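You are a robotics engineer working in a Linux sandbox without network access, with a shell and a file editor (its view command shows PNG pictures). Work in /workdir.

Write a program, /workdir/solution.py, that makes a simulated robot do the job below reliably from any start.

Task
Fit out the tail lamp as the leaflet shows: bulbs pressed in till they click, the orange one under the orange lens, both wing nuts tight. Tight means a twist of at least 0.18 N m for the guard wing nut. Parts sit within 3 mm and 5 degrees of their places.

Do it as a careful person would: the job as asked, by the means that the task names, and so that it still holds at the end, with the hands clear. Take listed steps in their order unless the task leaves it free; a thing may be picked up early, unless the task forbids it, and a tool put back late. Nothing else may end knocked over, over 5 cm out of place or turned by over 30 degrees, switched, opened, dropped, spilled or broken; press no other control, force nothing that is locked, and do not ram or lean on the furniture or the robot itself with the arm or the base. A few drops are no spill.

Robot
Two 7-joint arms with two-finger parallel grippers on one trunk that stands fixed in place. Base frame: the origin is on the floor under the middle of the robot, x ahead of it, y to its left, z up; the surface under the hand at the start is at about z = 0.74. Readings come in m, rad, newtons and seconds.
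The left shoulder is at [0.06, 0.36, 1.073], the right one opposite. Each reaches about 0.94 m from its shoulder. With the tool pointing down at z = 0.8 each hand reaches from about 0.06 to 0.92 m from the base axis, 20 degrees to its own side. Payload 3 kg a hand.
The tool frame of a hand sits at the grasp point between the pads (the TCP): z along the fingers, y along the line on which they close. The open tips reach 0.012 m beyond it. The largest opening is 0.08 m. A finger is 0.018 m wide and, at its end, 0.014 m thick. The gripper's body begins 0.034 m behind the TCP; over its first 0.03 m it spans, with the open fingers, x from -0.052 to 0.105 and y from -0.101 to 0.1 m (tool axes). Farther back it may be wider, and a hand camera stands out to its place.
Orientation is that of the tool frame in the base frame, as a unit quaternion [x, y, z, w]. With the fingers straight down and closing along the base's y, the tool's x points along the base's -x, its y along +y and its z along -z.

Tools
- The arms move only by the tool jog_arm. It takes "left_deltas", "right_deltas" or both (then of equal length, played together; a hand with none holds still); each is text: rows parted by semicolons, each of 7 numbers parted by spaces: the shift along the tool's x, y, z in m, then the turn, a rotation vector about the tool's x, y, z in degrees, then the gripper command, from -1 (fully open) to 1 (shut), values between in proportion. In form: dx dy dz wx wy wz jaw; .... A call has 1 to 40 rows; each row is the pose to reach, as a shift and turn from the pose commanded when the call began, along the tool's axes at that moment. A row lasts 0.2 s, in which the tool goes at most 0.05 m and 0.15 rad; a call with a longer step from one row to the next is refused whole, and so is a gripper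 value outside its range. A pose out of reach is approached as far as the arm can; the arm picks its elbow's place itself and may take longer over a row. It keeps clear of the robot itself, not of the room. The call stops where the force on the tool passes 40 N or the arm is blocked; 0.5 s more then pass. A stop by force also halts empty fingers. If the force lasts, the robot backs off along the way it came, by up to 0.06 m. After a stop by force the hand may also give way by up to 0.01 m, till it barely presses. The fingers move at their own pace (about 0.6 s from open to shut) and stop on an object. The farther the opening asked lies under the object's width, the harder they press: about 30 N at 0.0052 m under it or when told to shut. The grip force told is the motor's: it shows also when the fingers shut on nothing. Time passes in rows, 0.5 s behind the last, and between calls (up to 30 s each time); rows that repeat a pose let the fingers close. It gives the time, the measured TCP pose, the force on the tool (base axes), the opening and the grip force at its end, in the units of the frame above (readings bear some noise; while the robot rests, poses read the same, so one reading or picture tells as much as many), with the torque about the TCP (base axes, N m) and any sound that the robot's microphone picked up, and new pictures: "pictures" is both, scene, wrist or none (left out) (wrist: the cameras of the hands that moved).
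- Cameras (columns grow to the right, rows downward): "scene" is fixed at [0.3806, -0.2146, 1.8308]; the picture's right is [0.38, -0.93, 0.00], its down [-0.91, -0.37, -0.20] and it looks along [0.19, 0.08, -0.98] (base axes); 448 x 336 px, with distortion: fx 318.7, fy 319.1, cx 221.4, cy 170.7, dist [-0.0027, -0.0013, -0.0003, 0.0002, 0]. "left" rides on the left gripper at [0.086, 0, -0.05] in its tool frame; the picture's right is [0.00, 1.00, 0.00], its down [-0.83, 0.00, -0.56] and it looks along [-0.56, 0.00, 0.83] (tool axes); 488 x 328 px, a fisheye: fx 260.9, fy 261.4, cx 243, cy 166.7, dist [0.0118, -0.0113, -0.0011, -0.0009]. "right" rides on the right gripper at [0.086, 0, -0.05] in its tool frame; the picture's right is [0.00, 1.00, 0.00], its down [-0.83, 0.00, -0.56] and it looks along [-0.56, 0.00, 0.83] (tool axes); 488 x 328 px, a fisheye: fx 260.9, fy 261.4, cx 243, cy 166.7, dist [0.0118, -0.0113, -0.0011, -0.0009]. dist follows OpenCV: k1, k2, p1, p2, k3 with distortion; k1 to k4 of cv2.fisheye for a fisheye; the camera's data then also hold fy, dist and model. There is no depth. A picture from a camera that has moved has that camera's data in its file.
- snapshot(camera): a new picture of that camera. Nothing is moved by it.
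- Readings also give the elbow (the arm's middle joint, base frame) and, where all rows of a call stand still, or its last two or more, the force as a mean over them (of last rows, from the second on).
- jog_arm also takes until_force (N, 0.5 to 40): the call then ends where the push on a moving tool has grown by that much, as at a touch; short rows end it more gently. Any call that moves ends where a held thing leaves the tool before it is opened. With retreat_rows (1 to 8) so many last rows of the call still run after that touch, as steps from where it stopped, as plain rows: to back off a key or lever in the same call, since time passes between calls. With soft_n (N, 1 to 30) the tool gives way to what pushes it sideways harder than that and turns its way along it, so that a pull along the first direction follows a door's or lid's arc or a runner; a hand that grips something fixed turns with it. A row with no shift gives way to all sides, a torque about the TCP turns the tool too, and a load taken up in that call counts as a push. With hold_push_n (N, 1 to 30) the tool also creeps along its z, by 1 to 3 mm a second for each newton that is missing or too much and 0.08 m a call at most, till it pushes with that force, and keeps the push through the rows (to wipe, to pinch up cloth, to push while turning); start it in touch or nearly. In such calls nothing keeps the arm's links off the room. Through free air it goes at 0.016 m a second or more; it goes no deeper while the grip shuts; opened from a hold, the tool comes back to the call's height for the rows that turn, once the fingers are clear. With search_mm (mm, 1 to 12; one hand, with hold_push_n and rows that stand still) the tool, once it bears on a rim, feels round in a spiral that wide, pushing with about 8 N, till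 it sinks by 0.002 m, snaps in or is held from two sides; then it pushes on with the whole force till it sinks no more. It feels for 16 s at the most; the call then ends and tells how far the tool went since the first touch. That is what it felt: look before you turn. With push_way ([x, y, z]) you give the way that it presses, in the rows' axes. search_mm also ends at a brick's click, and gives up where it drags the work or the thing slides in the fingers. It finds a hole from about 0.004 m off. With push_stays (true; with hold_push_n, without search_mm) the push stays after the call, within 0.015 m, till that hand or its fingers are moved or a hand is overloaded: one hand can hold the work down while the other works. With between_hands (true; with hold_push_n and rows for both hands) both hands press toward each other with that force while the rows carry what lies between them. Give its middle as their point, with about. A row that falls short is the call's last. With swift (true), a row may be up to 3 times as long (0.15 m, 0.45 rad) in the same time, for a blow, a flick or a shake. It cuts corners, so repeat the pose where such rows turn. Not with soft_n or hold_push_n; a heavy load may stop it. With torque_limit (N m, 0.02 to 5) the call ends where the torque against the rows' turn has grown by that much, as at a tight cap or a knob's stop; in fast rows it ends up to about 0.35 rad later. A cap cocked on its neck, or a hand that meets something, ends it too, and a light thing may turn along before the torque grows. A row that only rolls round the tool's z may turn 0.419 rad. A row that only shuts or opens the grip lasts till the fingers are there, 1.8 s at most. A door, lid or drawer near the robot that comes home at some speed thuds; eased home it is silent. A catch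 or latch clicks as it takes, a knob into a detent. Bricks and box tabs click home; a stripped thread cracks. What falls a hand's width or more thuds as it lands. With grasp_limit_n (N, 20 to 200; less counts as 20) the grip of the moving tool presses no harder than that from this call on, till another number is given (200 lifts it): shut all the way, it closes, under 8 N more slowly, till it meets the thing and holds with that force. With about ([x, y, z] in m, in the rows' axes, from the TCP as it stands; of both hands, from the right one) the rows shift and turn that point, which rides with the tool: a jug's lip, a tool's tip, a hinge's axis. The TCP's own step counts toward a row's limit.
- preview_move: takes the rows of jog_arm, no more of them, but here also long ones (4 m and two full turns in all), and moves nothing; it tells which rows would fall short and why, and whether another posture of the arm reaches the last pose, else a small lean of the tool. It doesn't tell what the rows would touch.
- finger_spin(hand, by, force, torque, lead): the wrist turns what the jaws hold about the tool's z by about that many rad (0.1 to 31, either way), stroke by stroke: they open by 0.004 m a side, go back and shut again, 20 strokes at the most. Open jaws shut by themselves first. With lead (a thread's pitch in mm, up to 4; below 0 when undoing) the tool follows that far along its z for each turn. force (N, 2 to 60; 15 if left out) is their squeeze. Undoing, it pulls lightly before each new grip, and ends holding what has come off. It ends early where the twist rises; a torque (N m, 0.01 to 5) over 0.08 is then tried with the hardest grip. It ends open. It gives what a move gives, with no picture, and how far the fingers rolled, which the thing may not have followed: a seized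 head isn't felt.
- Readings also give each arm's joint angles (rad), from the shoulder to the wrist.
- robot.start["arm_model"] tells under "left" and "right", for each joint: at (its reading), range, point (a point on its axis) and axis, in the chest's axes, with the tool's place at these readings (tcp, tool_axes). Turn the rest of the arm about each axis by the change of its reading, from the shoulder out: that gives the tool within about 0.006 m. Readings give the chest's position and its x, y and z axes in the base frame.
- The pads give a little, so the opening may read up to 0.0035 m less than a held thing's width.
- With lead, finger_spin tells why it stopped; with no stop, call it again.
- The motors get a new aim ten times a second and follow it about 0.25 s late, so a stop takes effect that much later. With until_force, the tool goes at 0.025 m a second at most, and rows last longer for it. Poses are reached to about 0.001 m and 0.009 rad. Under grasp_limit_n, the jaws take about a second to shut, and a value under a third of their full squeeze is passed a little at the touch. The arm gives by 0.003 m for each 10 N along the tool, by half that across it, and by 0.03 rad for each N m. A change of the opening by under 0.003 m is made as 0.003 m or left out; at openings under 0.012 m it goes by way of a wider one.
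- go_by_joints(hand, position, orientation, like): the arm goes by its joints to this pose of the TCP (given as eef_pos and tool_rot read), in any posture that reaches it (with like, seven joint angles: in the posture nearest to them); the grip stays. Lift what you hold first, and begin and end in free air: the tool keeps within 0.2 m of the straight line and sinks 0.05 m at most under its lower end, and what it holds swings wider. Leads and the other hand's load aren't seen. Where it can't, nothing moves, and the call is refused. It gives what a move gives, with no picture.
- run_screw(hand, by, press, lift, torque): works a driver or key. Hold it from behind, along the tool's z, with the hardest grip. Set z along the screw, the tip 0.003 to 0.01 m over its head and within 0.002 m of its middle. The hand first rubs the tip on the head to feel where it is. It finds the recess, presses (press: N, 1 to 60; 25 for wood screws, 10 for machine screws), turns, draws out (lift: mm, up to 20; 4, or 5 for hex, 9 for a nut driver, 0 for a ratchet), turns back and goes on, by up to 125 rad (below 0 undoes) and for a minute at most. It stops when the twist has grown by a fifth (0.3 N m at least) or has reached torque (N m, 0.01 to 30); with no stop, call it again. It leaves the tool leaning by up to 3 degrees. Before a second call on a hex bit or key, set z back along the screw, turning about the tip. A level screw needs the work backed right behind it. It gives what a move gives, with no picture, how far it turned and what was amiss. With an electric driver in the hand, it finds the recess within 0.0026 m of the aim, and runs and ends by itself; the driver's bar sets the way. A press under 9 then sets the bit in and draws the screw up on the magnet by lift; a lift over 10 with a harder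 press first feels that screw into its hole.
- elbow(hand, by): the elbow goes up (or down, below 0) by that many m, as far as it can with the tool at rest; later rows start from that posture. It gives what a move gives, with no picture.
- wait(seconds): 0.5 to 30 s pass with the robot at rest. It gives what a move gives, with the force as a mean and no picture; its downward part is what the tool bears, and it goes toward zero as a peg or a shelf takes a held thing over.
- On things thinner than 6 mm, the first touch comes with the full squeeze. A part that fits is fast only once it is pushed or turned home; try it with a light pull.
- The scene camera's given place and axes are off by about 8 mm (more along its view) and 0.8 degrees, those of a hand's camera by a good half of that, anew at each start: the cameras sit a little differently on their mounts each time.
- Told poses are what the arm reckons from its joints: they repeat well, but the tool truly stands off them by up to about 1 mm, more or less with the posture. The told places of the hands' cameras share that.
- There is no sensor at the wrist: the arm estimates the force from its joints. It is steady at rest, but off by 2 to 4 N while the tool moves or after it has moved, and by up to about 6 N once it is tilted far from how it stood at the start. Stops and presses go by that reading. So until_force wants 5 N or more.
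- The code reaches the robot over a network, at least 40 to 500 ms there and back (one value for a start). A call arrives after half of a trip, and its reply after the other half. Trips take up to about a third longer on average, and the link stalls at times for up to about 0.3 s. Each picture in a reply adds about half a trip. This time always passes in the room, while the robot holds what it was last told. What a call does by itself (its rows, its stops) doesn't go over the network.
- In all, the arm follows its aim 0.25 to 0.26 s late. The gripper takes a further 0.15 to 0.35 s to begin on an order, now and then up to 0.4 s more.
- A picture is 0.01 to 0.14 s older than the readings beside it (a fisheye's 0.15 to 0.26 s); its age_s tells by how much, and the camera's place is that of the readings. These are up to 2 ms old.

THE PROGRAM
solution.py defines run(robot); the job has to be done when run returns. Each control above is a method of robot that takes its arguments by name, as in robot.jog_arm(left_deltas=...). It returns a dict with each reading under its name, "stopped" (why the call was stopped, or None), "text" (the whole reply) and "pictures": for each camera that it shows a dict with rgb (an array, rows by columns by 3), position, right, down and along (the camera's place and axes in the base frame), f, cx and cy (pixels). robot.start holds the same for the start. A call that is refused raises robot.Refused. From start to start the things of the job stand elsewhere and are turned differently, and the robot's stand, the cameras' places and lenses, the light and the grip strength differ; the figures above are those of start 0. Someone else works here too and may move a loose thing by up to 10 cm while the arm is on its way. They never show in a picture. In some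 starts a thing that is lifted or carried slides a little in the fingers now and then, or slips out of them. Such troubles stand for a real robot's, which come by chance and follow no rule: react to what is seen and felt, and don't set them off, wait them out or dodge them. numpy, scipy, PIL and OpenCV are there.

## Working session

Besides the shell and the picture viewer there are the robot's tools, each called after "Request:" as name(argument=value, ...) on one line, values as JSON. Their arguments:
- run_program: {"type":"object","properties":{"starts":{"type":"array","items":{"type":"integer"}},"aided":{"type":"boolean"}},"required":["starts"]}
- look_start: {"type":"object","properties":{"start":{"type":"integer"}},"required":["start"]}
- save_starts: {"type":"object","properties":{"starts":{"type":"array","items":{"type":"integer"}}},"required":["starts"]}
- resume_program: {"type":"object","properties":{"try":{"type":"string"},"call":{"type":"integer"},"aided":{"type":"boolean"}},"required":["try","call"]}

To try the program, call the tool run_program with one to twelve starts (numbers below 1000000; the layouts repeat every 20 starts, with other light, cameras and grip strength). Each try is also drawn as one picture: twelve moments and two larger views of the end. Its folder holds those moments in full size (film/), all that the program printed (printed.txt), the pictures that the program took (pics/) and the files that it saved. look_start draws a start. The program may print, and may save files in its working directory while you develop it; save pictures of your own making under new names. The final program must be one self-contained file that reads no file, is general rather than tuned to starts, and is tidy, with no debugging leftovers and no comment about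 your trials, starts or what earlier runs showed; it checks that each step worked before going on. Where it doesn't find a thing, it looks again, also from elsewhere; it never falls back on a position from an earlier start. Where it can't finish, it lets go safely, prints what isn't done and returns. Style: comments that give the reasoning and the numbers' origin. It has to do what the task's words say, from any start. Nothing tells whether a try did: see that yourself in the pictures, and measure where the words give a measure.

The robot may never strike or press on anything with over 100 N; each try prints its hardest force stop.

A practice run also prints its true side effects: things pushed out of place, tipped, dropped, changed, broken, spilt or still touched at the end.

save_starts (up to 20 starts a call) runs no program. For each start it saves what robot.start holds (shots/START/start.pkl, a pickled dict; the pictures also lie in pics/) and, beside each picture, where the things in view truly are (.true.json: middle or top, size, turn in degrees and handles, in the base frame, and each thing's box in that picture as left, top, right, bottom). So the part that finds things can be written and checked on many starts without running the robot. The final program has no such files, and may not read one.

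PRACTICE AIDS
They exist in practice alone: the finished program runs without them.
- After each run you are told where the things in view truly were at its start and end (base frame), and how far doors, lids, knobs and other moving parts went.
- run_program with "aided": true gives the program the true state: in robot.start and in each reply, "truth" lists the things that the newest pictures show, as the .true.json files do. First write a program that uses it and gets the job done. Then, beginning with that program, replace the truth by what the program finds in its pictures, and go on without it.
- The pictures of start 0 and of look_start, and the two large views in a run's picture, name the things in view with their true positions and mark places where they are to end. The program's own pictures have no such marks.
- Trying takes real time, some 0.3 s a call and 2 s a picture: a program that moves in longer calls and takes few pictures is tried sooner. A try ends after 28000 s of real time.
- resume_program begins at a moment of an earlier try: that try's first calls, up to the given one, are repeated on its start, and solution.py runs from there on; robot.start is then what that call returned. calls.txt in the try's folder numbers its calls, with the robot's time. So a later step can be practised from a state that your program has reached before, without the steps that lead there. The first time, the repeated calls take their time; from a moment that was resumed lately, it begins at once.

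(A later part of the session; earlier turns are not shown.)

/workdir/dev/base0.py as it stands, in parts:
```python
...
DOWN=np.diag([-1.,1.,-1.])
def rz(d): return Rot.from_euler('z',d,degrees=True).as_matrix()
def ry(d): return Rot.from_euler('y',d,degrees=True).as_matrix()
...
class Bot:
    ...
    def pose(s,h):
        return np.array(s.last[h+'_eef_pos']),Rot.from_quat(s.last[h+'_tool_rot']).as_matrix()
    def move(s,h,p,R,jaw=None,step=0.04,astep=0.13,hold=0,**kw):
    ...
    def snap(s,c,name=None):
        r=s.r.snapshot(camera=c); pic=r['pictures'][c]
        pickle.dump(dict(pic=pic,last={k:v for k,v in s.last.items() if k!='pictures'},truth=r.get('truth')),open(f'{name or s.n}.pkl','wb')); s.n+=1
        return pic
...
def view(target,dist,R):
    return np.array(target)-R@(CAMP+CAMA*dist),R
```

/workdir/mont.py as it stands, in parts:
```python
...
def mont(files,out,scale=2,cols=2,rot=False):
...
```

View /workdir/v/m1.png

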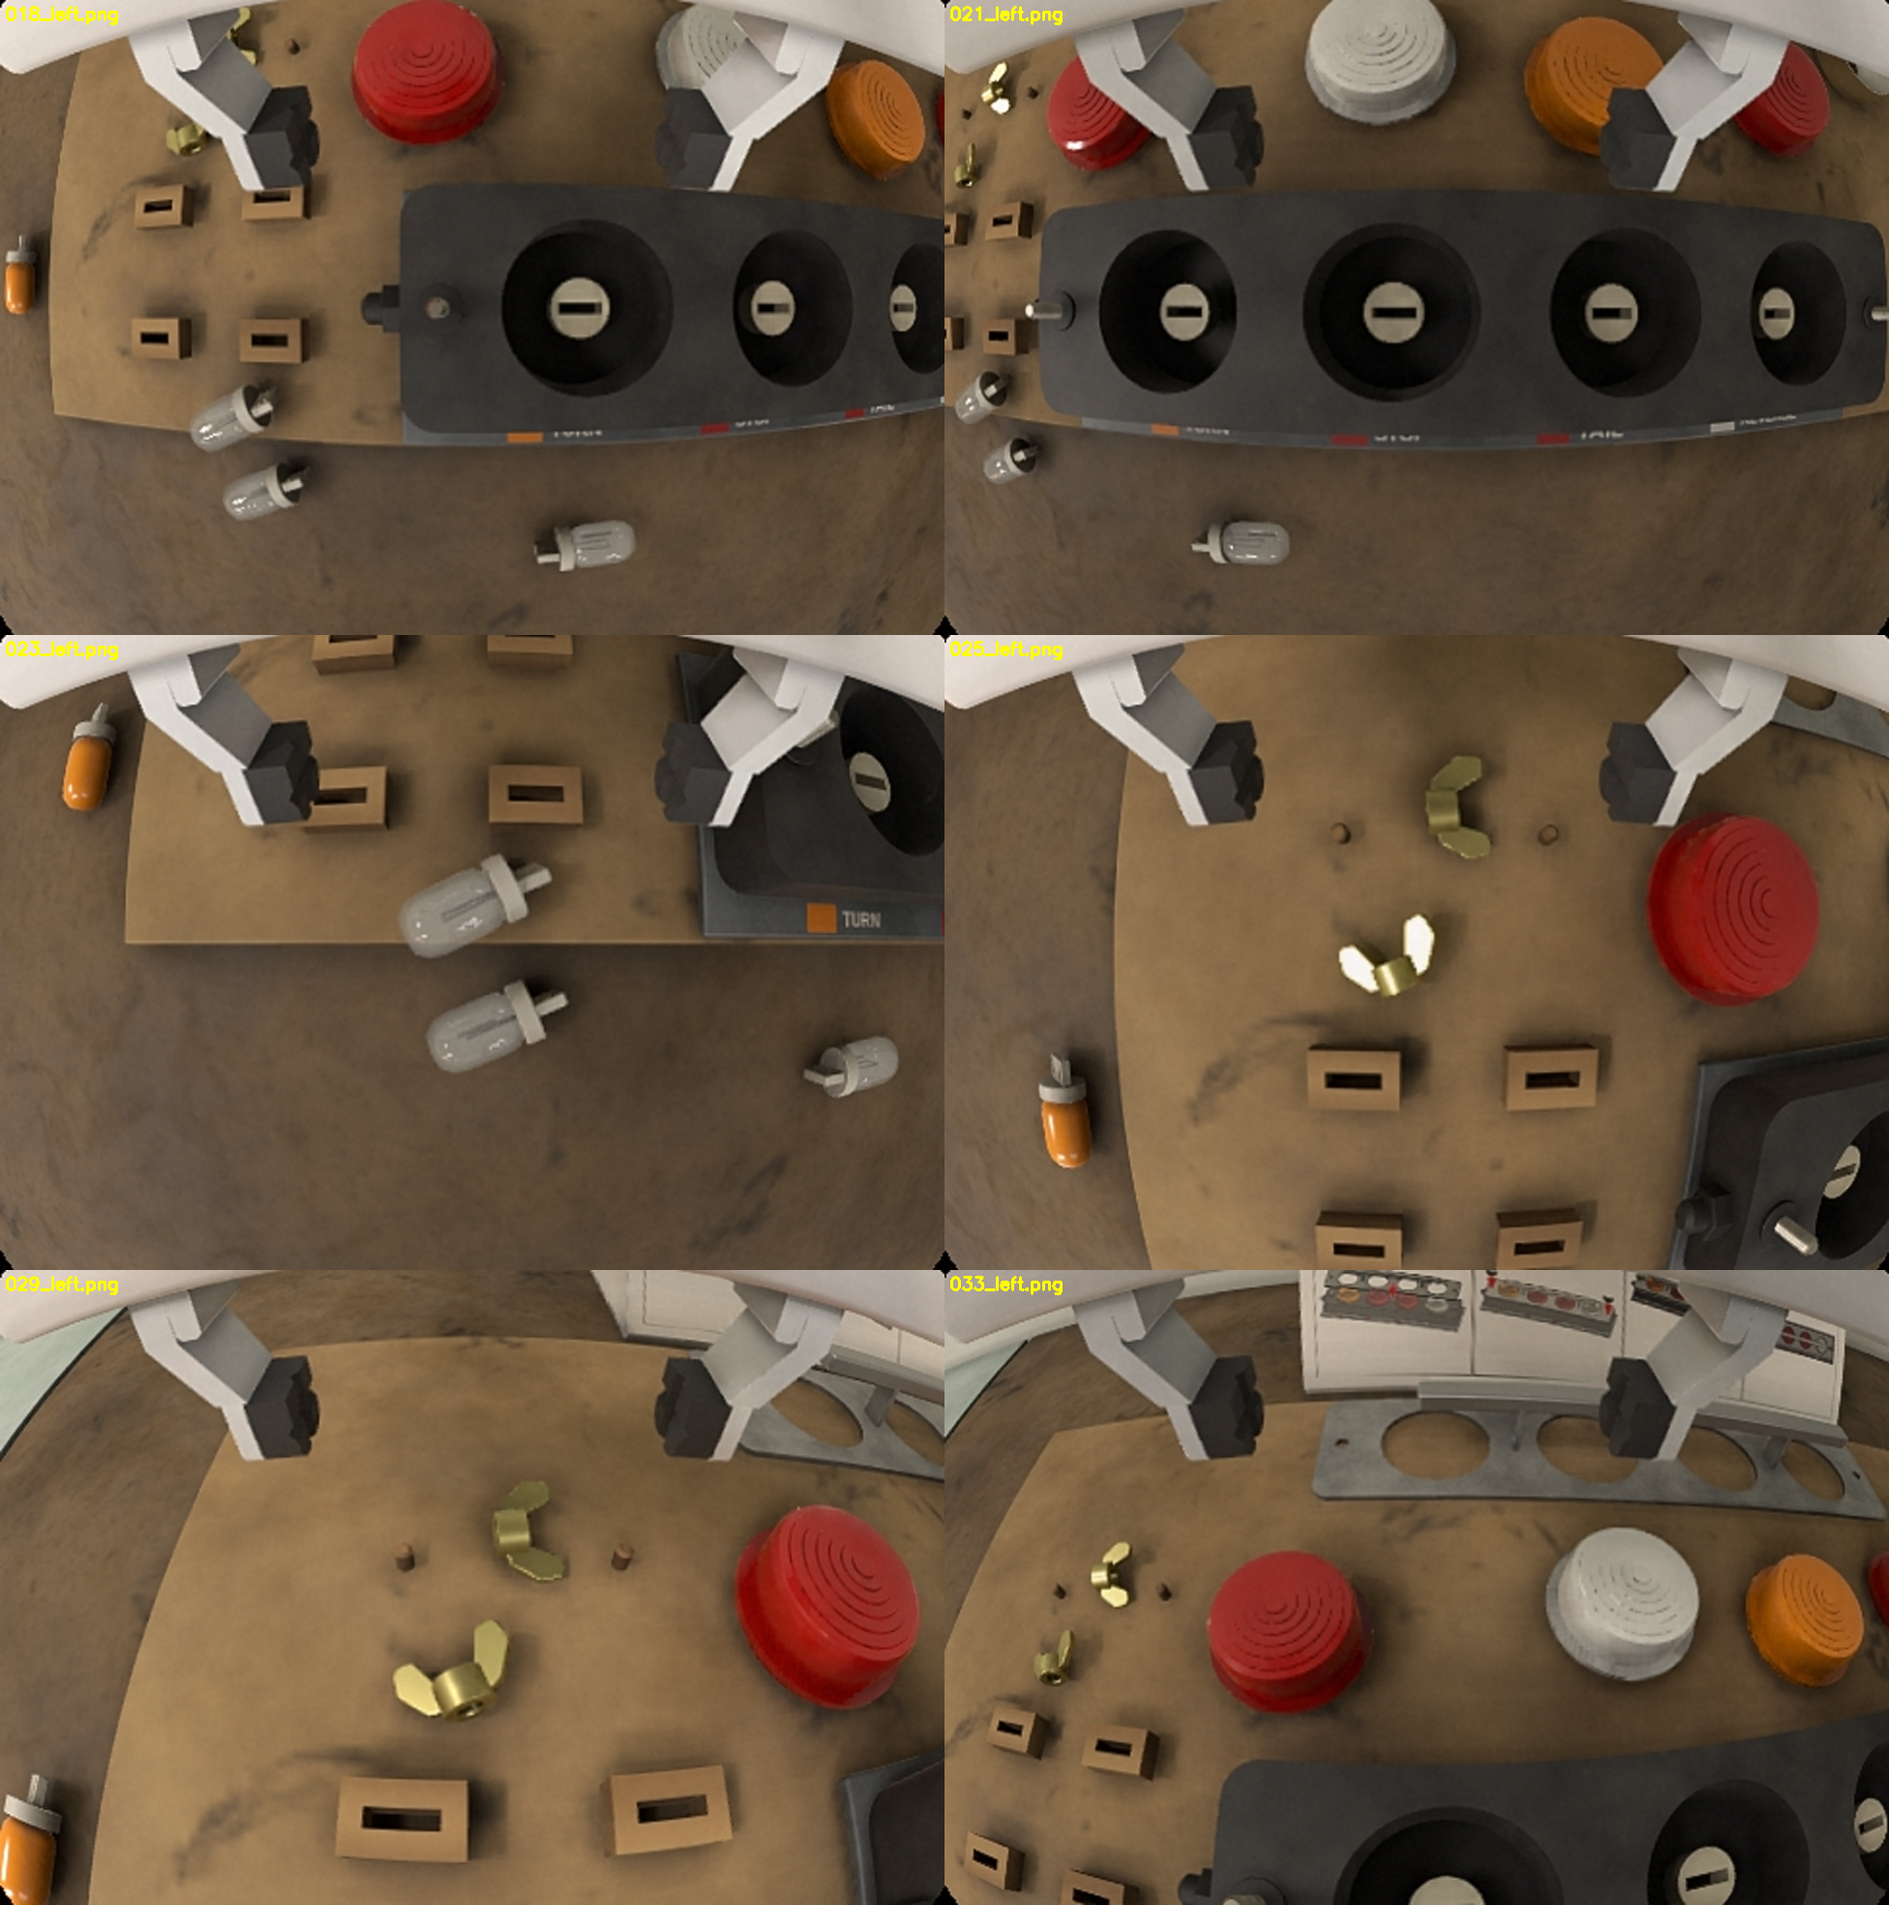

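View /workdir/v/m.png

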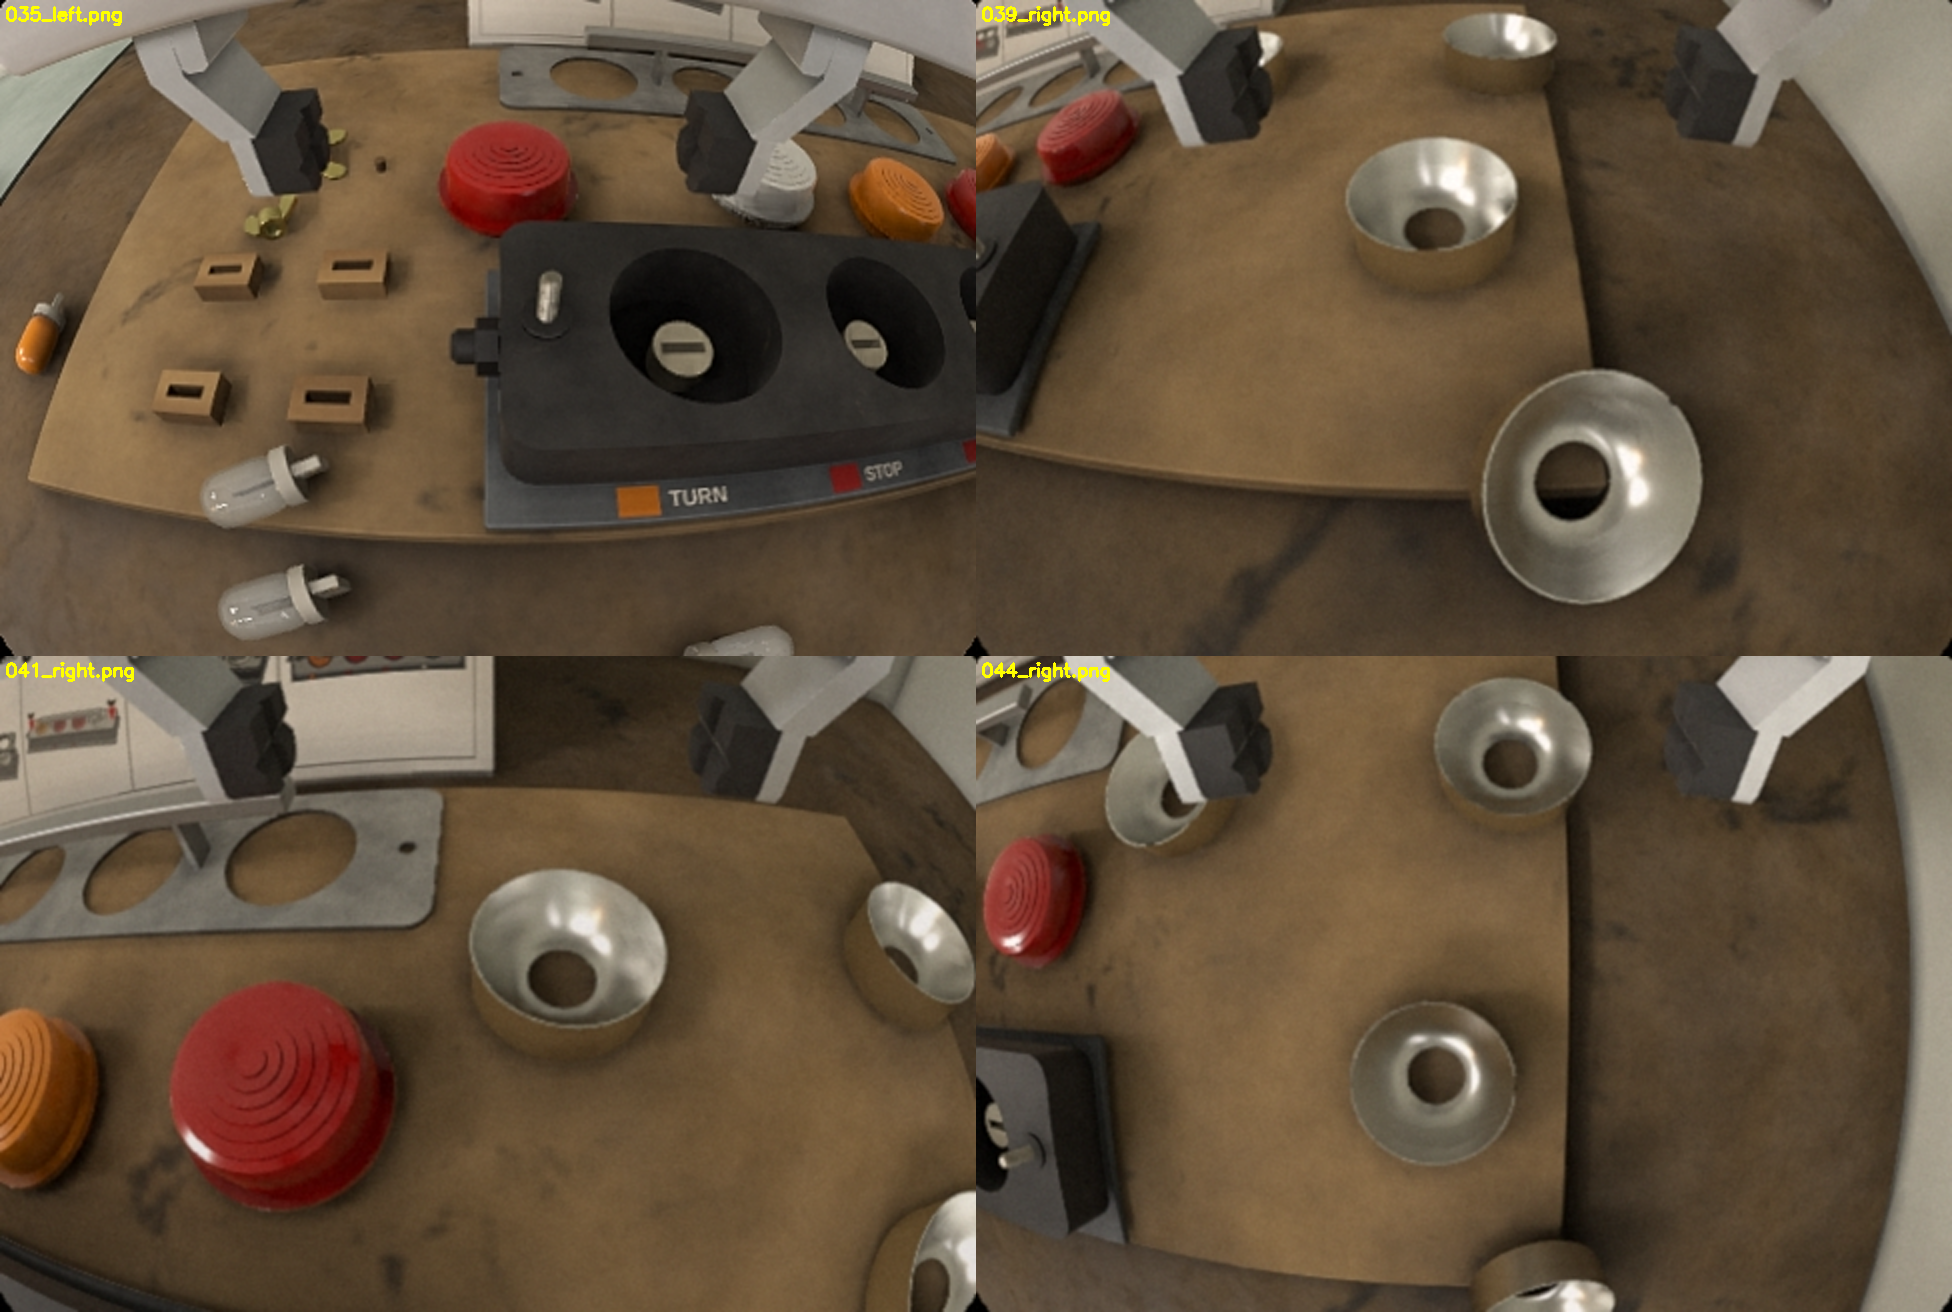

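```bash
cd /workdir; cat dev/base0.py > solution.py; cat >> solution.py <<'E'
def rows_to(b,h,p,R):
    p0,R0=b.pose(h)
    d=R0.T@(np.array(p)-p0); w=Rot.from_matrix(R0.T@R).as_rotvec()
    return ' '.join(f'{v:.5f}' for v in [*d,*np.degrees(w),b.jaw[h]])
def run(robot):
    b=Bot(robot)
    b.move('left',[0.45,0.45,1.05],DOWN)
    H=np.array([0.6,-0.03,0.775])
    for h,other in (('right','left'),('left','right')):
        k=0
        for yaw,tilt,dist,dy in [(0,34,0.2,0),(0,0,0.2,0),(60,15,0.19,0),(100,25,0.19,0),(-60,15,0.19,0),(-100,25,0.19,0),(0,20,0.15,0.08),(0,20,0.15,-0.08)]:
            R=rz(yaw)@ry(tilt)@DOWN
            p,R=view(H+[0,dy,0],dist,R)
            if abs(yaw)>0 and k==4: b.move(h,*view(H,0.2,DOWN))
            b.move(h,p,R,hold=2)
            print(h,np.round(1000*(b.pose(h)[0]-p),1),np.round(Rot.from_matrix(b.pose(h)[1]@R.T).as_rotvec(degrees=True),2),b.last[h+'_joint angles'])
            if k<3:
                b.last=robot.wait(seconds=1)
                print('  w',np.round(1000*(b.pose(h)[0]-p),1),np.round(Rot.from_matrix(b.pose(h)[1]@R.T).as_rotvec(degrees=True),2))
                b.move(h,p,R,hold=2)
                print('  2',np.round(1000*(b.pose(h)[0]-p),1),np.round(Rot.from_matrix(b.pose(h)[1]@R.T).as_rotvec(degrees=True),2))
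            b.snap(h,f'cal_{h}_{k}'); k+=1
        b.move(h,[0.45,0.3 if h=='left' else -0.45,1.05],DOWN)
    # handover V
    C=np.array([0.5,0.0,1.0]); s=np.sqrt(.5)
    def frame(x,z):
        x=np.array(x,float);z=np.array(z,float); return np.column_stack([x,np.cross(z,x),z])
    RL=frame([0,s,-s],[0,-s,-s]); RR=frame([0,-s,-s],[0,s,-s])
    b.move('left',C+[0,0.1,0.05],RL,jaw=0.5); print(b.last['text'])
    b.move('left',C,RL,jaw=0.5)
    b.move('right',C-RR[:,2]*0.15,RR,jaw=0.1); print(b.last['text'])
    b.snap('left','v1'); b.snap('right','v2'); b.snap('scene','v3')
    for d in (0.08,0.05,0.035,0.025,0.02,0.015,0.01):
        r=robot.preview_move(right_deltas=rows_to(b,'right',C-RR[:,2]*d,RR)); print(d,r['text'])
    b.move('right',C-RR[:,2]*0.06,RR,step=0.01); print(b.last['text'])
    b.snap('left','v4'); b.snap('right','v5'); b.snap('scene','v6')
    b.move('right',C-RR[:,2]*0.025,RR,step=0.005,until_force=8); print(b.last['text'])
    b.snap('left','v7'); b.snap('right','v8'); b.snap('scene','v9')
E
```

```text
(no output)
```

Request:
run_program(starts=[0])

```text
start 0: the program ran to its end; ended at 97 s after 70 calls; force stops 0; side effects: none; picture: runs/004_start0/film.png
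truly, at the start (base frame, m): lamp guard middle [0.82, -0.03, 0.771], turned -90.0 degrees; reflector bowl middle [0.64, -0.378, 0.763], turned 157.0 degrees; orange lens middle [0.703, -0.076, 0.767], turned -7.0 degrees; reflector bowl middle [0.543, -0.421, 0.761], turned -39.0 degrees; red lens middle [0.703, 0.155, 0.767], turned 168.0 degrees; reflector bowl middle [0.759, -0.262, 0.763], turned 90.0 degrees; red lens middle [0.715, -0.18, 0.767], turned -90.0 degrees; reflector bowl middle [0.764, -0.407, 0.763], turned 115.0 degrees; white lens middle [0.715, 0.02, 0.767], turned -90.0 degrees; orange bulb middle [0.624, 0.402, 0.75], turned 88.0 degrees; clear bulb middle [0.496, 0.086, 0.75], turned -85.0 degrees; clear bulb middle [0.557, 0.239, 0.762], turned -154.0 degrees; clear bulb middle [0.519, 0.232, 0.75], turned 114.0 degrees; guard wing nut middle [0.686, 0.269, 0.759], turned 113.0 degrees; guard wing nut middle [0.732, 0.249, 0.759], turned 8.0 degrees; tail lamp housing middle [0.599, -0.024, 0.782], turned -90.0 degrees
truly, at the end (base frame, m): lamp guard middle [0.82, -0.03, 0.771], turned -90.0 degrees; reflector bowl middle [0.64, -0.378, 0.763], turned 157.0 degrees; orange lens middle [0.703, -0.076, 0.767], turned -7.0 degrees; reflector bowl middle [0.543, -0.421, 0.761], turned -39.0 degrees; red lens middle [0.703, 0.155, 0.767], turned 168.0 degrees; reflector bowl middle [0.759, -0.262, 0.763], turned 90.0 degrees; red lens middle [0.715, -0.18, 0.767], turned -90.0 degrees; reflector bowl middle [0.764, -0.407, 0.763], turned 115.0 degrees; white lens middle [0.715, 0.02, 0.767], turned -90.0 degrees; orange bulb middle [0.624, 0.402, 0.75], turned 88.0 degrees; clear bulb middle [0.496, 0.086, 0.75], turned -85.0 degrees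; clear bulb middle [0.557, 0.239, 0.762], turned -154.0 degrees; clear bulb middle [0.519, 0.232, 0.75], turned 114.0 degrees; guard wing nut middle [0.686, 0.269, 0.759], turned 113.0 degrees; guard wing nut middle [0.732, 0.249, 0.759], turned 8.0 degrees; tail lamp housing middle [0.599, -0.024, 0.782], turned -90.0 degrees
-0.02]
left_gripper_width: 0.02
left_finger_force: 0.0
left_joint angles: [1.049, 0.065, -0.475, 2.302, 1.244, 0.705, -1.953]
left_elbow: [0.139, 0.2981, 1.384]
right_eef_pos: [0.4982, -0.1064, 1.1067]
right_tool_rot: [0.656, -0.65, -0.269, -0.273]
right_contact_force: [-2.5, 0.7, -0.6]
right_wrist_torque: [0.01, -0.39, -0.17]
right_gripper_width: 0.0364
right_finger_force: 0.0
right_joint angles: [0.754, -0.271, -0.393, 2.388, 0.852, 0.888, -1.742]
right_elbow: [0.0739, -0.3911, 1.398]
right joints allow a turn about the tool's z of: [3.84, -1.92]
chest position: [-0.0002, -0.0003, 1.0731]
chest axes: [[1.0, 0.0, 0.0002], [0.0, 1.0, 0.0002], [-0.0002, -0.0002, 1.0]]
0.08 every row is in reach
0.05 every row is in reach
0.035 every row is in reach
0.025 every row is in reach
0.02 every row is in reach
0.015 every row is in reach
0.01 every row is in reach
time: 93.6
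left_eef_pos: [0.5012, 0.0007, 1.0]
left_tool_rot: [0.65, 0.655, -0.271, 0.272]
left_contact_force: [0.1, 0.7, -0.5]
left_wrist_torque: [0.0, 0.01, 0.01]
left_gripper_width: 0.02
left_finger_force: 0.0
left_joint angles: [1.047, 0.065, -0.475, 2.302, 1.244, 0.705, -1.953]
left_elbow: [0.139, 0.2981, 1.384]
right_eef_pos: [0.5006, -0.0428, 1.0418]
right_tool_rot: [-0.652, 0.655, 0.271, 0.269]
right_contact_force: [-1.2, 0.9, -0.2]
right_wrist_torque: [-0.08, -0.33, -0.08]
right_gripper_width: 0.0364
right_finger_force: 0.0
right_joint angles: [0.834, -0.08, -0.34, 2.358, 1.07, 0.756, -1.854]
right_elbow: [0.1149, -0.34, 1.3939]
right joints allow a turn about the tool's z of: [3.84, -1.745]
chest position: [-0.0, -0.0001, 1.0731]
chest axes: [[1.0, 0.0, 0.0], [0.0, 1.0, 0.0], [0.0, 0.0, 1.0]]
time: 96.2
left_eef_pos: [0.5012, 0.0006, 1.0]
left_tool_rot: [0.65, 0.655, -0.271, 0.272]
left_contact_force: [0.0, 0.7, -0.5]
left_wrist_torque: [-0.09, -0.04, -0.04]
left_gripper_width: 0.02
left_finger_force: 0.1
left_joint angles: [1.047, 0.065, -0.473, 2.302, 1.244, 0.705, -1.953]
left_elbow: [0.139, 0.2981, 1.384]
right_eef_pos: [0.4999, -0.0174, 1.0177]
right_tool_rot: [-0.652, 0.655, 0.271, 0.269]
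right_contact_force: [-1.3, 1.5, -1.2]
right_wrist_torque: [-0.07, -0.24, -0.06]
right_gripper_width: 0.0364
right_finger_force: 0.0
right_joint angles: [0.859, 0.0, -0.311, 2.33, 1.159, 0.717, -1.902]
right_elbow: [0.1301, -0.317, 1.3891]
right joints allow a turn about the tool's z of: [3.84, -1.571]
chest position: [-0.0, -0.0001, 1.0731]
chest axes: [[1.0, 0.0, 0.0], [0.0, 1.0, 0.0], [0.0, 0.0, 1.0]]
```

```bash
cd /workdir; head -30 runs/004_start0/printed.txt; cat > lp.py <<'E'
import pickle
def L(f): return pickle.load(open(f,'rb'))
def bgr(f): return L(f)['pic']['rgb'][:,:,::-1].copy()
E
python3 -c "
from lp import *; from mont import mont
mont([bgr(f'runs/004_start0/v{i}.pkl') for i in range(1,10)],'v/m.png',1.3,3)"
```

```text
right [-0.7  0.2  0.4] [-0.14 -0.03 -0.08] [0.323, 1.009, 0.215, 0.972, 0.084, 1.705, 0.478]
  w [-0.6 -0.3  0.6] [-0.14 -0.17 -0.08]
  2 [ 0.5  0.2 -0.6] [ 0.33  0.08 -0.1 ]
right [-0.6 -0.3  0.6] [-0.23 -0.11  0.11] [0.422, 0.424, 0.155, 1.988, -0.099, 0.738, 0.637]
  w [-0.5 -0.3  0.4] [-0.23  0.    0.11]
  2 [ 0.3  0.3 -0.8] [0.23 0.23 0.11]
right [0.5 0.2 0.3] [-0.09 -0.06 -0.18] [0.36, 0.642, 0.271, 1.62, -0.302, 1.157, -0.288]
  w [0.6 0.2 0.4] [-0.03 -0.16 -0.17]
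  2 [-0.5 -0.3  0.4] [-0.03 -0.16 -0.17]
right [0.1 0.3 0.4] [-0.09 -0.07  0.23] [0.442, 0.656, 0.293, 1.627, -0.602, 1.19, -0.735]
right [-0.1  0.  -1. ] [-0.14  0.18  0.38] [0.394, 0.504, 0.099, 1.88, 0.3, 0.798, 1.309]
right [ 0.4 -0.6  0.5] [-0.07 -0.02 -0.4 ] [0.361, 0.405, 0.138, 2.117, 0.712, 0.443, 1.611]
right [-0.3  0.6  0.2] [ 0.11  0.04 -0.02] [0.433, 0.948, 0.222, 1.187, 0.016, 1.312, 0.583]
right [-0.2  0.  -0.4] [ 0.23 -0.08 -0.04] [0.23, 0.689, 0.178, 1.634, 0.021, 1.15, 0.375]
left [-2.3  3.9  1.4] [-0.29 -0.28 -0.15] [0.438, 1.234, 0.185, 0.557, 0.124, 1.866, 0.546]
  w [-2.3  3.8  1.3] [-0.21 -0.39 -0.3 ]
  2 [-2.5  3.3  0.3] [ 0.19 -0.28 -0.18]
left [ 0.6 -0.7  0.8] [-0.11  0.23  0.34] [0.494, 0.517, 0.169, 1.836, -0.11, 0.801, 0.724]
  w [ 0.6 -0.8  0.7] [-0.11  0.34  0.34]
  2 [-0.3  0.4  0.1] [ 0.11 -0.23 -0.23]
left [-0.7  0.5 -0.1] [-0.16 -0.08  0.18] [0.468, 0.576, 0.11, 1.765, 0.283, 0.812, 1.414]
  w [-0.7  0.5 -0.1] [-0.16 -0.08  0.18]
  2 [-0.7  0.5 -0.1] [-0.16 -0.08  0.18]
left [ 0.9 -0.1  0.2] [ 0.15  0.11 -0.21] [0.454, 0.475, 0.133, 2.016, 0.642, 0.44, 1.747]
left [-0.4  1.3 -0.4] [-0.3   0.14  0.39] [0.44, 0.752, 0.281, 1.433, -0.295, 1.241, -0.237]
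left [ 0.1 -1.1 -0.3] [ 0.44  0.08 -0.28] [0.543, 0.789, 0.291, 1.396, -0.588, 1.307, -0.719]
left [-0.   0.9 -0.1] [-0.09 -0.08  0.13] [0.339, 0.759, 0.152, 1.51, 0.056, 1.19, 0.438]
left [-0.3 -0.1 -0.2] [-0.09  0.04  0.13] [0.55, 1.134, 0.182, 0.84, 0.045, 1.454, 0.641]
time: 84.0
left_eef_pos: [0.5003, 0.0994, 1.0505]
```

View /workdir/v/m.png

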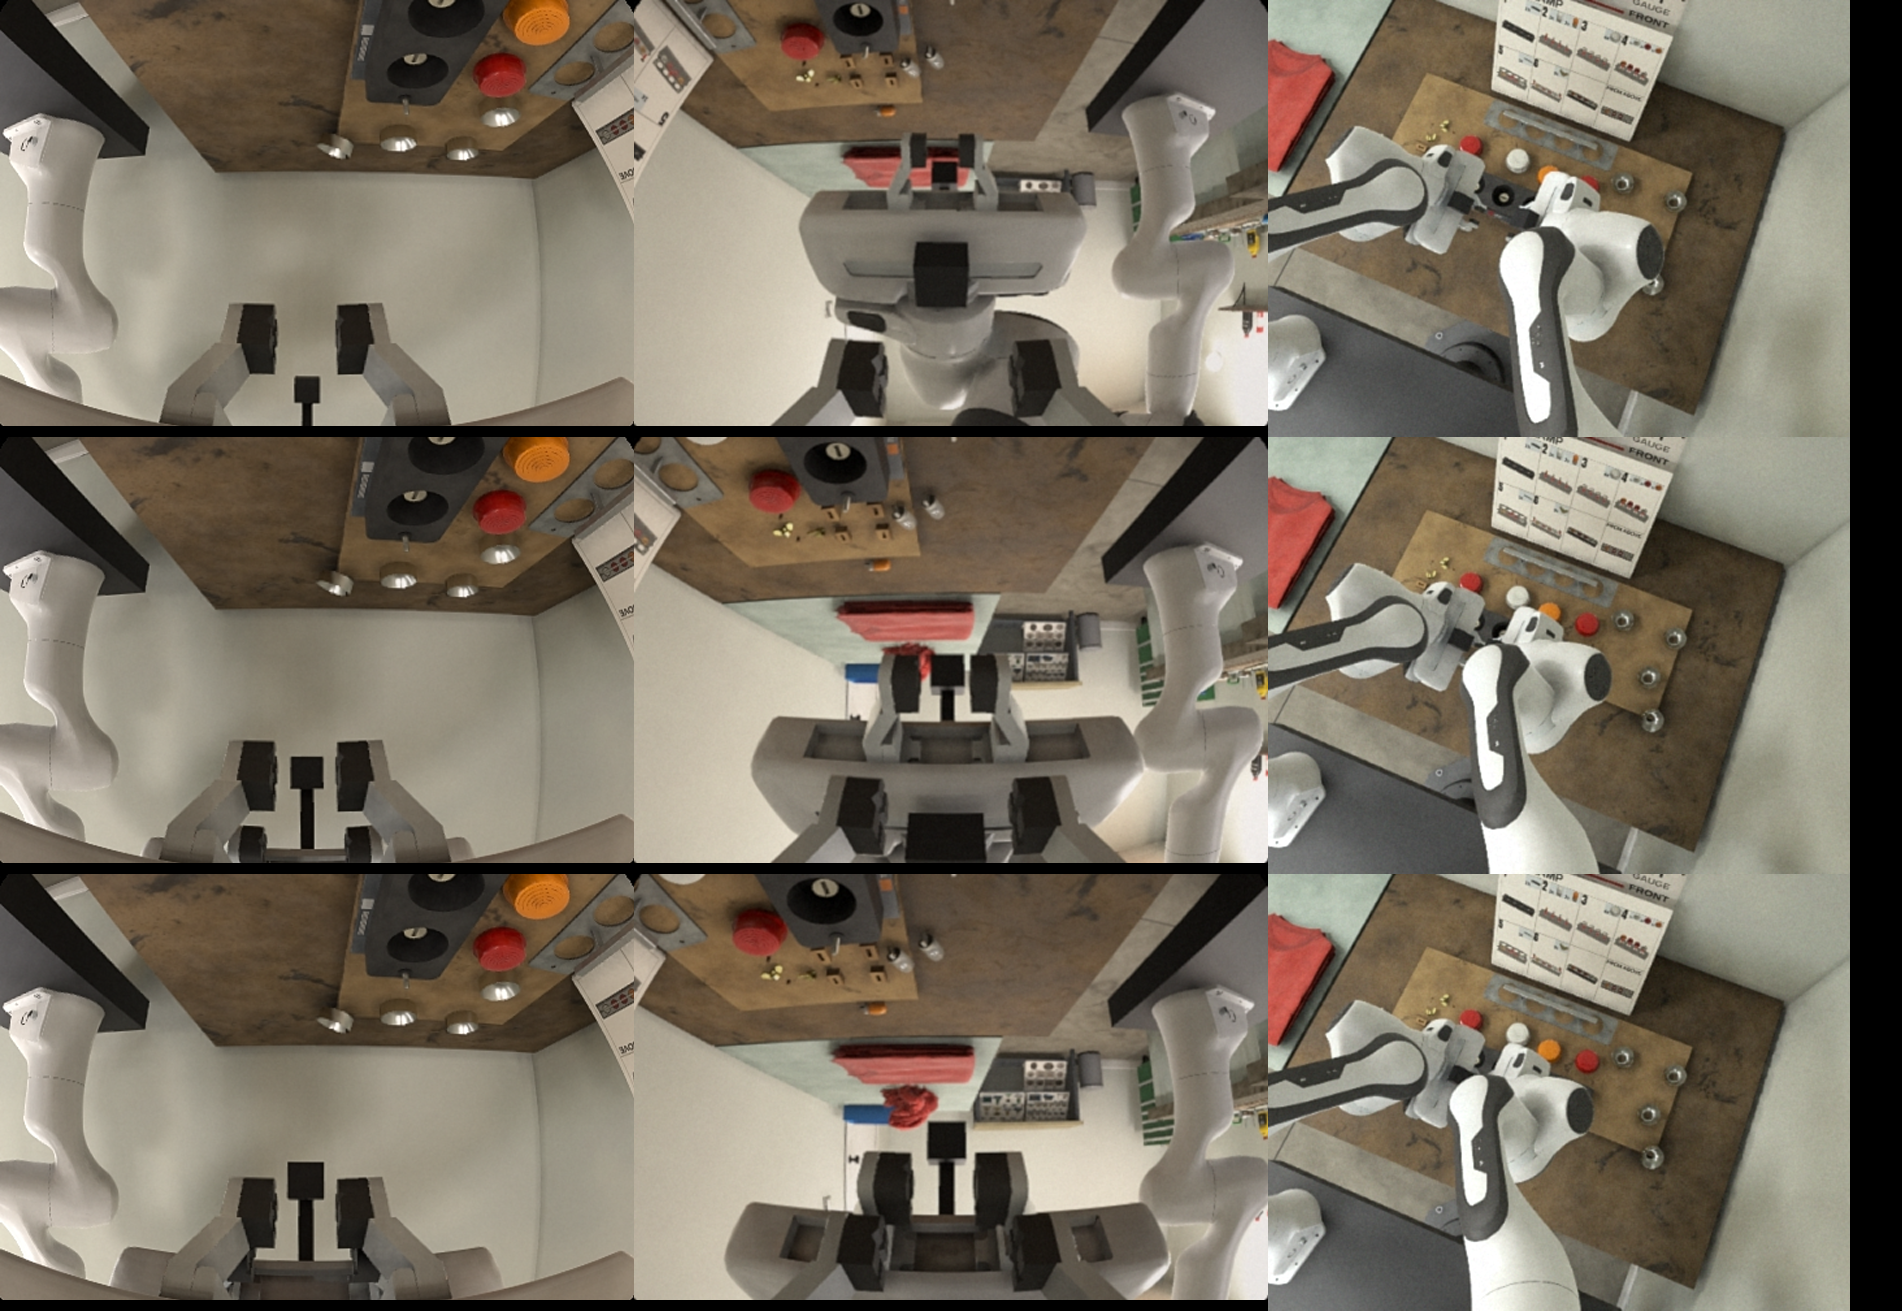

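```bash
cd /workdir; cat > dev/cam0.py <<'E'
import numpy as np, cv2, pickle
from scipy.spatial.transform import Rotation as Rot
from scipy.optimize import least_squares
class View:
    def __init__(s,pic,fix=None):
        s.pic=pic; s.rgb=pic['rgb']; s.f=np.array([pic['f'],pic.get('fy',pic['f'])]); s.c=np.array([pic['cx'],pic['cy']]); s.k=np.array(pic['dist'])
        s.p0=np.array(pic['position']); R=np.column_stack([pic['right'],pic['down'],pic['along']])
        u,_,vt=np.linalg.svd(R); s.R0=u@vt; s.set(np.zeros(6) if fix is None else fix)
    def set(s,fix):
        s.p=s.p0+s.R0@fix[:3]; s.R=s.R0@Rot.from_rotvec(fix[3:]).as_matrix(); return s
    def px(s,P):
        q=(np.asarray(P)-s.p)@s.R; r=np.hypot(q[...,0],q[...,1])+1e-12; t=np.arctan2(r,q[...,2]); t2=t*t; k=s.k
        d=t*(1+t2*(k[0]+t2*(k[1]+t2*(k[2]+t2*k[3]))))
        return q[...,:2]*(d/r)[...,None]*s.f+s.c
    def ray(s,uv):
        m=(np.asarray(uv,float)-s.c)/s.f; d=np.hypot(m[...,0],m[...,1])+1e-12; t=d.copy(); k=s.k
        for _ in range(6):
            t2=t*t; t=d/(1+t2*(k[0]+t2*(k[1]+t2*(k[2]+t2*k[3]))))
        return np.concatenate([m*(np.sin(t)/d)[...,None],np.cos(t)[...,None]],-1)@s.R.T
    def onz(s,uv,z):
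        r=s.ray(uv); return s.p+r*((z-s.p[2])/r[...,2])[...,None]
    def sample(s,P,img=None):
        uv=s.px(P).astype(np.float32); return cv2.remap(s.rgb if img is None else img,uv[...,0],uv[...,1],cv2.INTER_CUBIC)
    def ortho(s,c,hx,hy,res):
        gx,gy=np.meshgrid(np.arange(hx,-hx-1e-9,-res),np.arange(hy,-hy-1e-9,-res),indexing='ij')
        P=np.stack([c[0]+gx,c[1]+gy,c[2]+0*gx],-1); return s.sample(P),P
def tri(views,uvs):
    A=np.zeros((3,3));b=np.zeros(3)
    for v,uv in zip(views,uvs):
        r=v.ray(np.array(uv,float)); M=np.eye(3)-np.outer(r,r); A+=M; b+=M@v.p
    P=np.linalg.solve(A,b); return P,[np.round(v.px(P)-uv,1) for v,uv in zip(views,uvs)]
E
cat > cal0.py <<'E'
import sys; sys.path.insert(0,'dev')
from cam0 import *; from lp import *; from mont import mont
fixes={}
for h in ('left','right'):
    V=[View(L(f'runs/004_start0/cal_{h}_{k}.pkl')['pic']) for k in range(8)]
    obs=[];ims=[]
    for vi,v in enumerate(V):
        for i in range(4):
            c=np.array([0.6,-0.03+(1.5-i)*0.08,0.775])
            for it in range(2):
                im,P=v.ortho(c,0.022,0.022,0.0002)
                g=im.astype(float).mean(2); m=(g>(np.percentile(g,95)+np.percentile(g,30))/2).astype(np.uint8)
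                cs,_=cv2.findContours(m,cv2.RETR_EXTERNAL,cv2.CHAIN_APPROX_NONE)
                if not cs: break
                ct=max(cs,key=cv2.contourArea); (u,w),r=cv2.minEnclosingCircle(ct); a=cv2.contourArea(ct)
                M=cv2.moments(ct); 
                if M['m00']==0: break
                u,w=M['m10']/M['m00'],M['m01']/M['m00']
                c=P[0,0]-[w*0.0002,u*0.0002,0]
            ok=a/(np.pi*r*r)>0.88 and 0.008<r*0.0002<0.016
            ims.append(im[:,:,::-1]//(1 if ok else 2))
            if ok: obs.append((vi,i,v.px(c),np.sqrt(a/np.pi)*0.0002))
    mont(ims,f'v/m_{h}.png',0.7,8)
    def res(x):
        for v in V: v.set(x[:6])
        return np.concatenate([V[vi].px(x[6:9]+(1.5-i)*x[10]*np.array([-np.sin(x[9]),np.cos(x[9]),0]))-uv for vi,i,uv,r in obs]+[x[:3]/0.005*0.2,x[3:6]/0.01*0.2])
    o=least_squares(res,np.r_[np.zeros(6),0.6,-0.03,0.775,0,0.08],x_scale=0.001)
    print(h,len(obs),np.round(o.x[:3]*1000,2),np.round(np.degrees(o.x[3:6]),2),np.round(o.x[6:],4),'rms',o.fun[:-6].std(),'r',np.mean([r for *_,r in obs]))
    print(np.round(o.fun[:-6].reshape(-1,2).T,1))
    fixes[h]=o.x[:6]
pickle.dump(fixes,open('fix0.pkl','wb'))
E
python3 cal0.py
```

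```text
left 28 [ 3.02  3.69 -9.87] [-0.07  0.39  0.21] [ 6.025e-01 -3.000e-02  7.736e-01 -5.000e-04  8.420e-02] rms 0.15591991641669684 r 0.010399387487143322
[[ 0.3  0.4  0.3  0.2 -0.2 -0.2 -0.3 -0.2  0.1  0.  -0.  -0.1  0.2  0.1
   0.  -0.  -0.1 -0.1 -0.  -0.1 -0.1 -0.2 -0.  -0.   0.  -0.2 -0.   0.3]
 [ 0.2  0.2  0.2  0.1  0.   0.1  0.2  0.2  0.1 -0.  -0.1 -0.2 -0.2 -0.1
  -0.1 -0.1  0.  -0.  -0.1 -0.2 -0.1  0.  -0.1 -0.1  0.   0.1  0.  -0.1]]
right 28 [ 0.17 -2.79  8.42] [0.05 0.35 0.09] [ 6.033e-01 -2.960e-02  7.736e-01 -7.000e-04  8.400e-02] rms 0.1594687293687644 r 0.011675125884352721
[[ 0.   0.2  0.1  0.1 -0.2  0.1  0.1  0.1 -0.2 -0.1 -0.2 -0.2  0.3  0.3
   0.3 -0.1  0.  -0.  -0.1 -0.  -0.1 -0.2 -0.1  0.1 -0.1  0.1 -0.  -0.3]
 [ 0.3  0.2  0.2  0.2  0.1  0.1  0.2  0.1 -0.   0.  -0.  -0.2 -0.1  0.1
   0.   0.1  0.1  0.   0.1 -0.3 -0.3 -0.3 -0.2 -0.1  0.   0.  -0.1 -0.1]]
```

View /workdir/v/m_left.png

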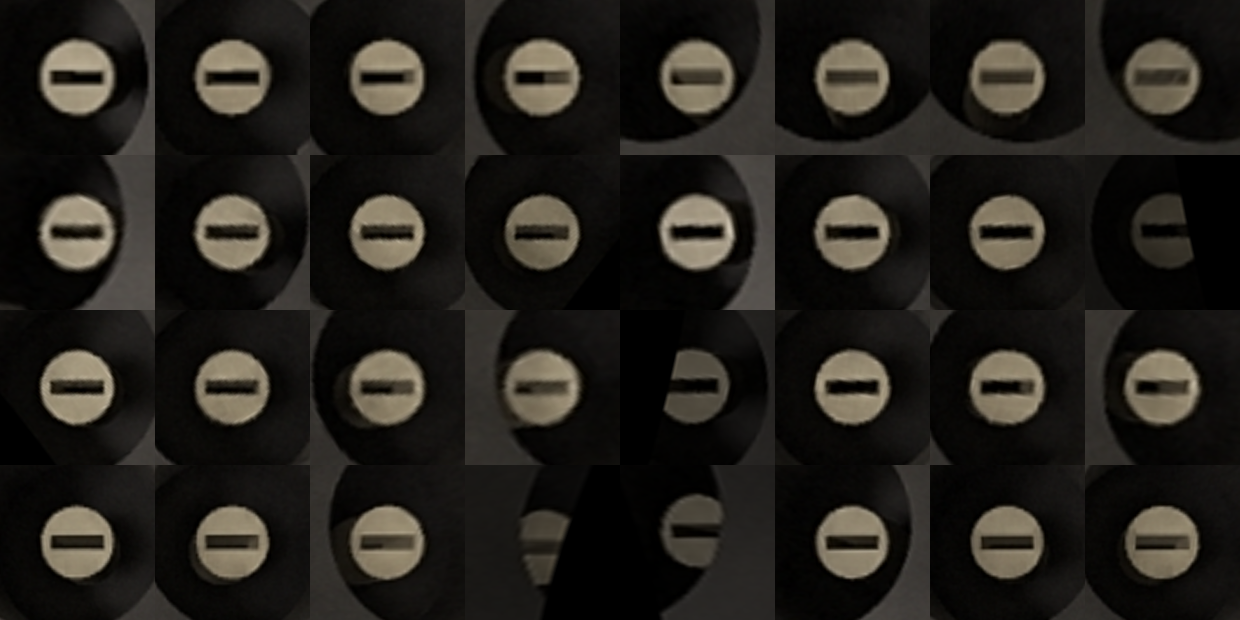

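```bash
cd /workdir; cat > m0.py <<'E'
import sys; sys.path.insert(0,'dev')
from cam0 import *; from lp import *; from mont import mont
F=pickle.load(open('fix0.pkl','rb'))
def V3(i): return View(L(f'runs/003_start0/{i}.pkl')['pic'],F['left' if i<13 else 'right'])
def V4(h,k): return View(L(f'runs/004_start0/cal_{h}_{k}.pkl')['pic'],F[h])
def circ(c,r,n=60):
    a=np.linspace(0,2*np.pi,n); return np.array(c)+np.c_[r*np.cos(a),r*np.sin(a),0*a]
def crop(v,c,half,curves=(),size=480):
    uv=v.px(np.array(c)); hp=half/np.linalg.norm(np.array(c)-v.p)*v.f[0]; s=size/(2*hp)
    A=np.array([[-s,0,size/2+s*uv[0]],[0,-s,size/2+s*uv[1]]])
    im=cv2.warpAffine(v.rgb[:,:,::-1],A,(size,size),flags=cv2.INTER_CUBIC)
    im=np.clip((im/255.)**0.7*255,0,255).astype(np.uint8)
    for C in curves:
        q=v.px(np.array(C))@A[:,:2].T+A[:,2]
        for p in q: cv2.circle(im,(int(p[0]*16),int(p[1]*16)),12,(0,255,0),-1,cv2.LINE_AA,4)
    return im
def line(a,b,n=20): return np.linspace(a,b,n)
if __name__=='__main__':
    H=np.array([0.6028,-0.03,0]); s1=H+[0,0.126,0]; st=H+[0,0.176,0]
    cv=[circ(s1+[0,0,0.786],0.030),circ(s1+[0,0,0.7736],0.011,24),circ(st+[0,0,0.789],0.007,20),circ(st+[0,0,0.812],0.003,10)]
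    ims=[crop(v,s1+[0,0.015,0.786],0.06,cv) for v in (V3(6),V3(12),V3(7),V4('left',6))]
    c=np.array([0.715,0.02,0]); cv=[circ(c+[0,0,0.756],0.033),circ(c+[0,0,0.783],0.027)]
    ims+=[crop(v,c+[0,0,0.77],0.05,cv) for v in (V3(11),V3(7))]
    c=np.array([0.715,-0.18,0]); cv=[circ(c+[0,0,0.756],0.033),circ(c+[0,0,0.783],0.027)]
    ims+=[crop(v,c+[0,0,0.77],0.05,cv) for v in (V3(14),V3(13))]
    c=np.array([0.64,-0.378,0]); cv=[circ(c+[0,0,0.752],0.029),circ(c+[0,0,0.774],0.029),circ(c+[0,0,0.752],0.011,24)]
    ims+=[crop(v,c+[0,0,0.77],0.05,cv) for v in (V3(13),V3(15))]
    c=np.array([0.82,-0.03,0]); cv=[circ(c+[0,y,0.754],0.03) for y in(-.126,-.042,.042,.126)]+[circ(c+[0,y,0.754],0.0035,10) for y in(-.176,.176)]+[line(c+[x,-.14,z],c+[x,.14,z],50) for x in(-.004,.004) for z in (0.79,)]+[line(c+[x,-.188,0.754],c+[x,.188,0.754],50) for x in(-.04,.04)]
    ims+=[crop(V3(14),c+[0,-0.12,0.77],0.08,cv),crop(V3(5),c+[0,0.12,0.77],0.08,cv)]
    mont(ims,'v/m.png',1,4)
E
python3 m0.py
```

```text
(no output)
```

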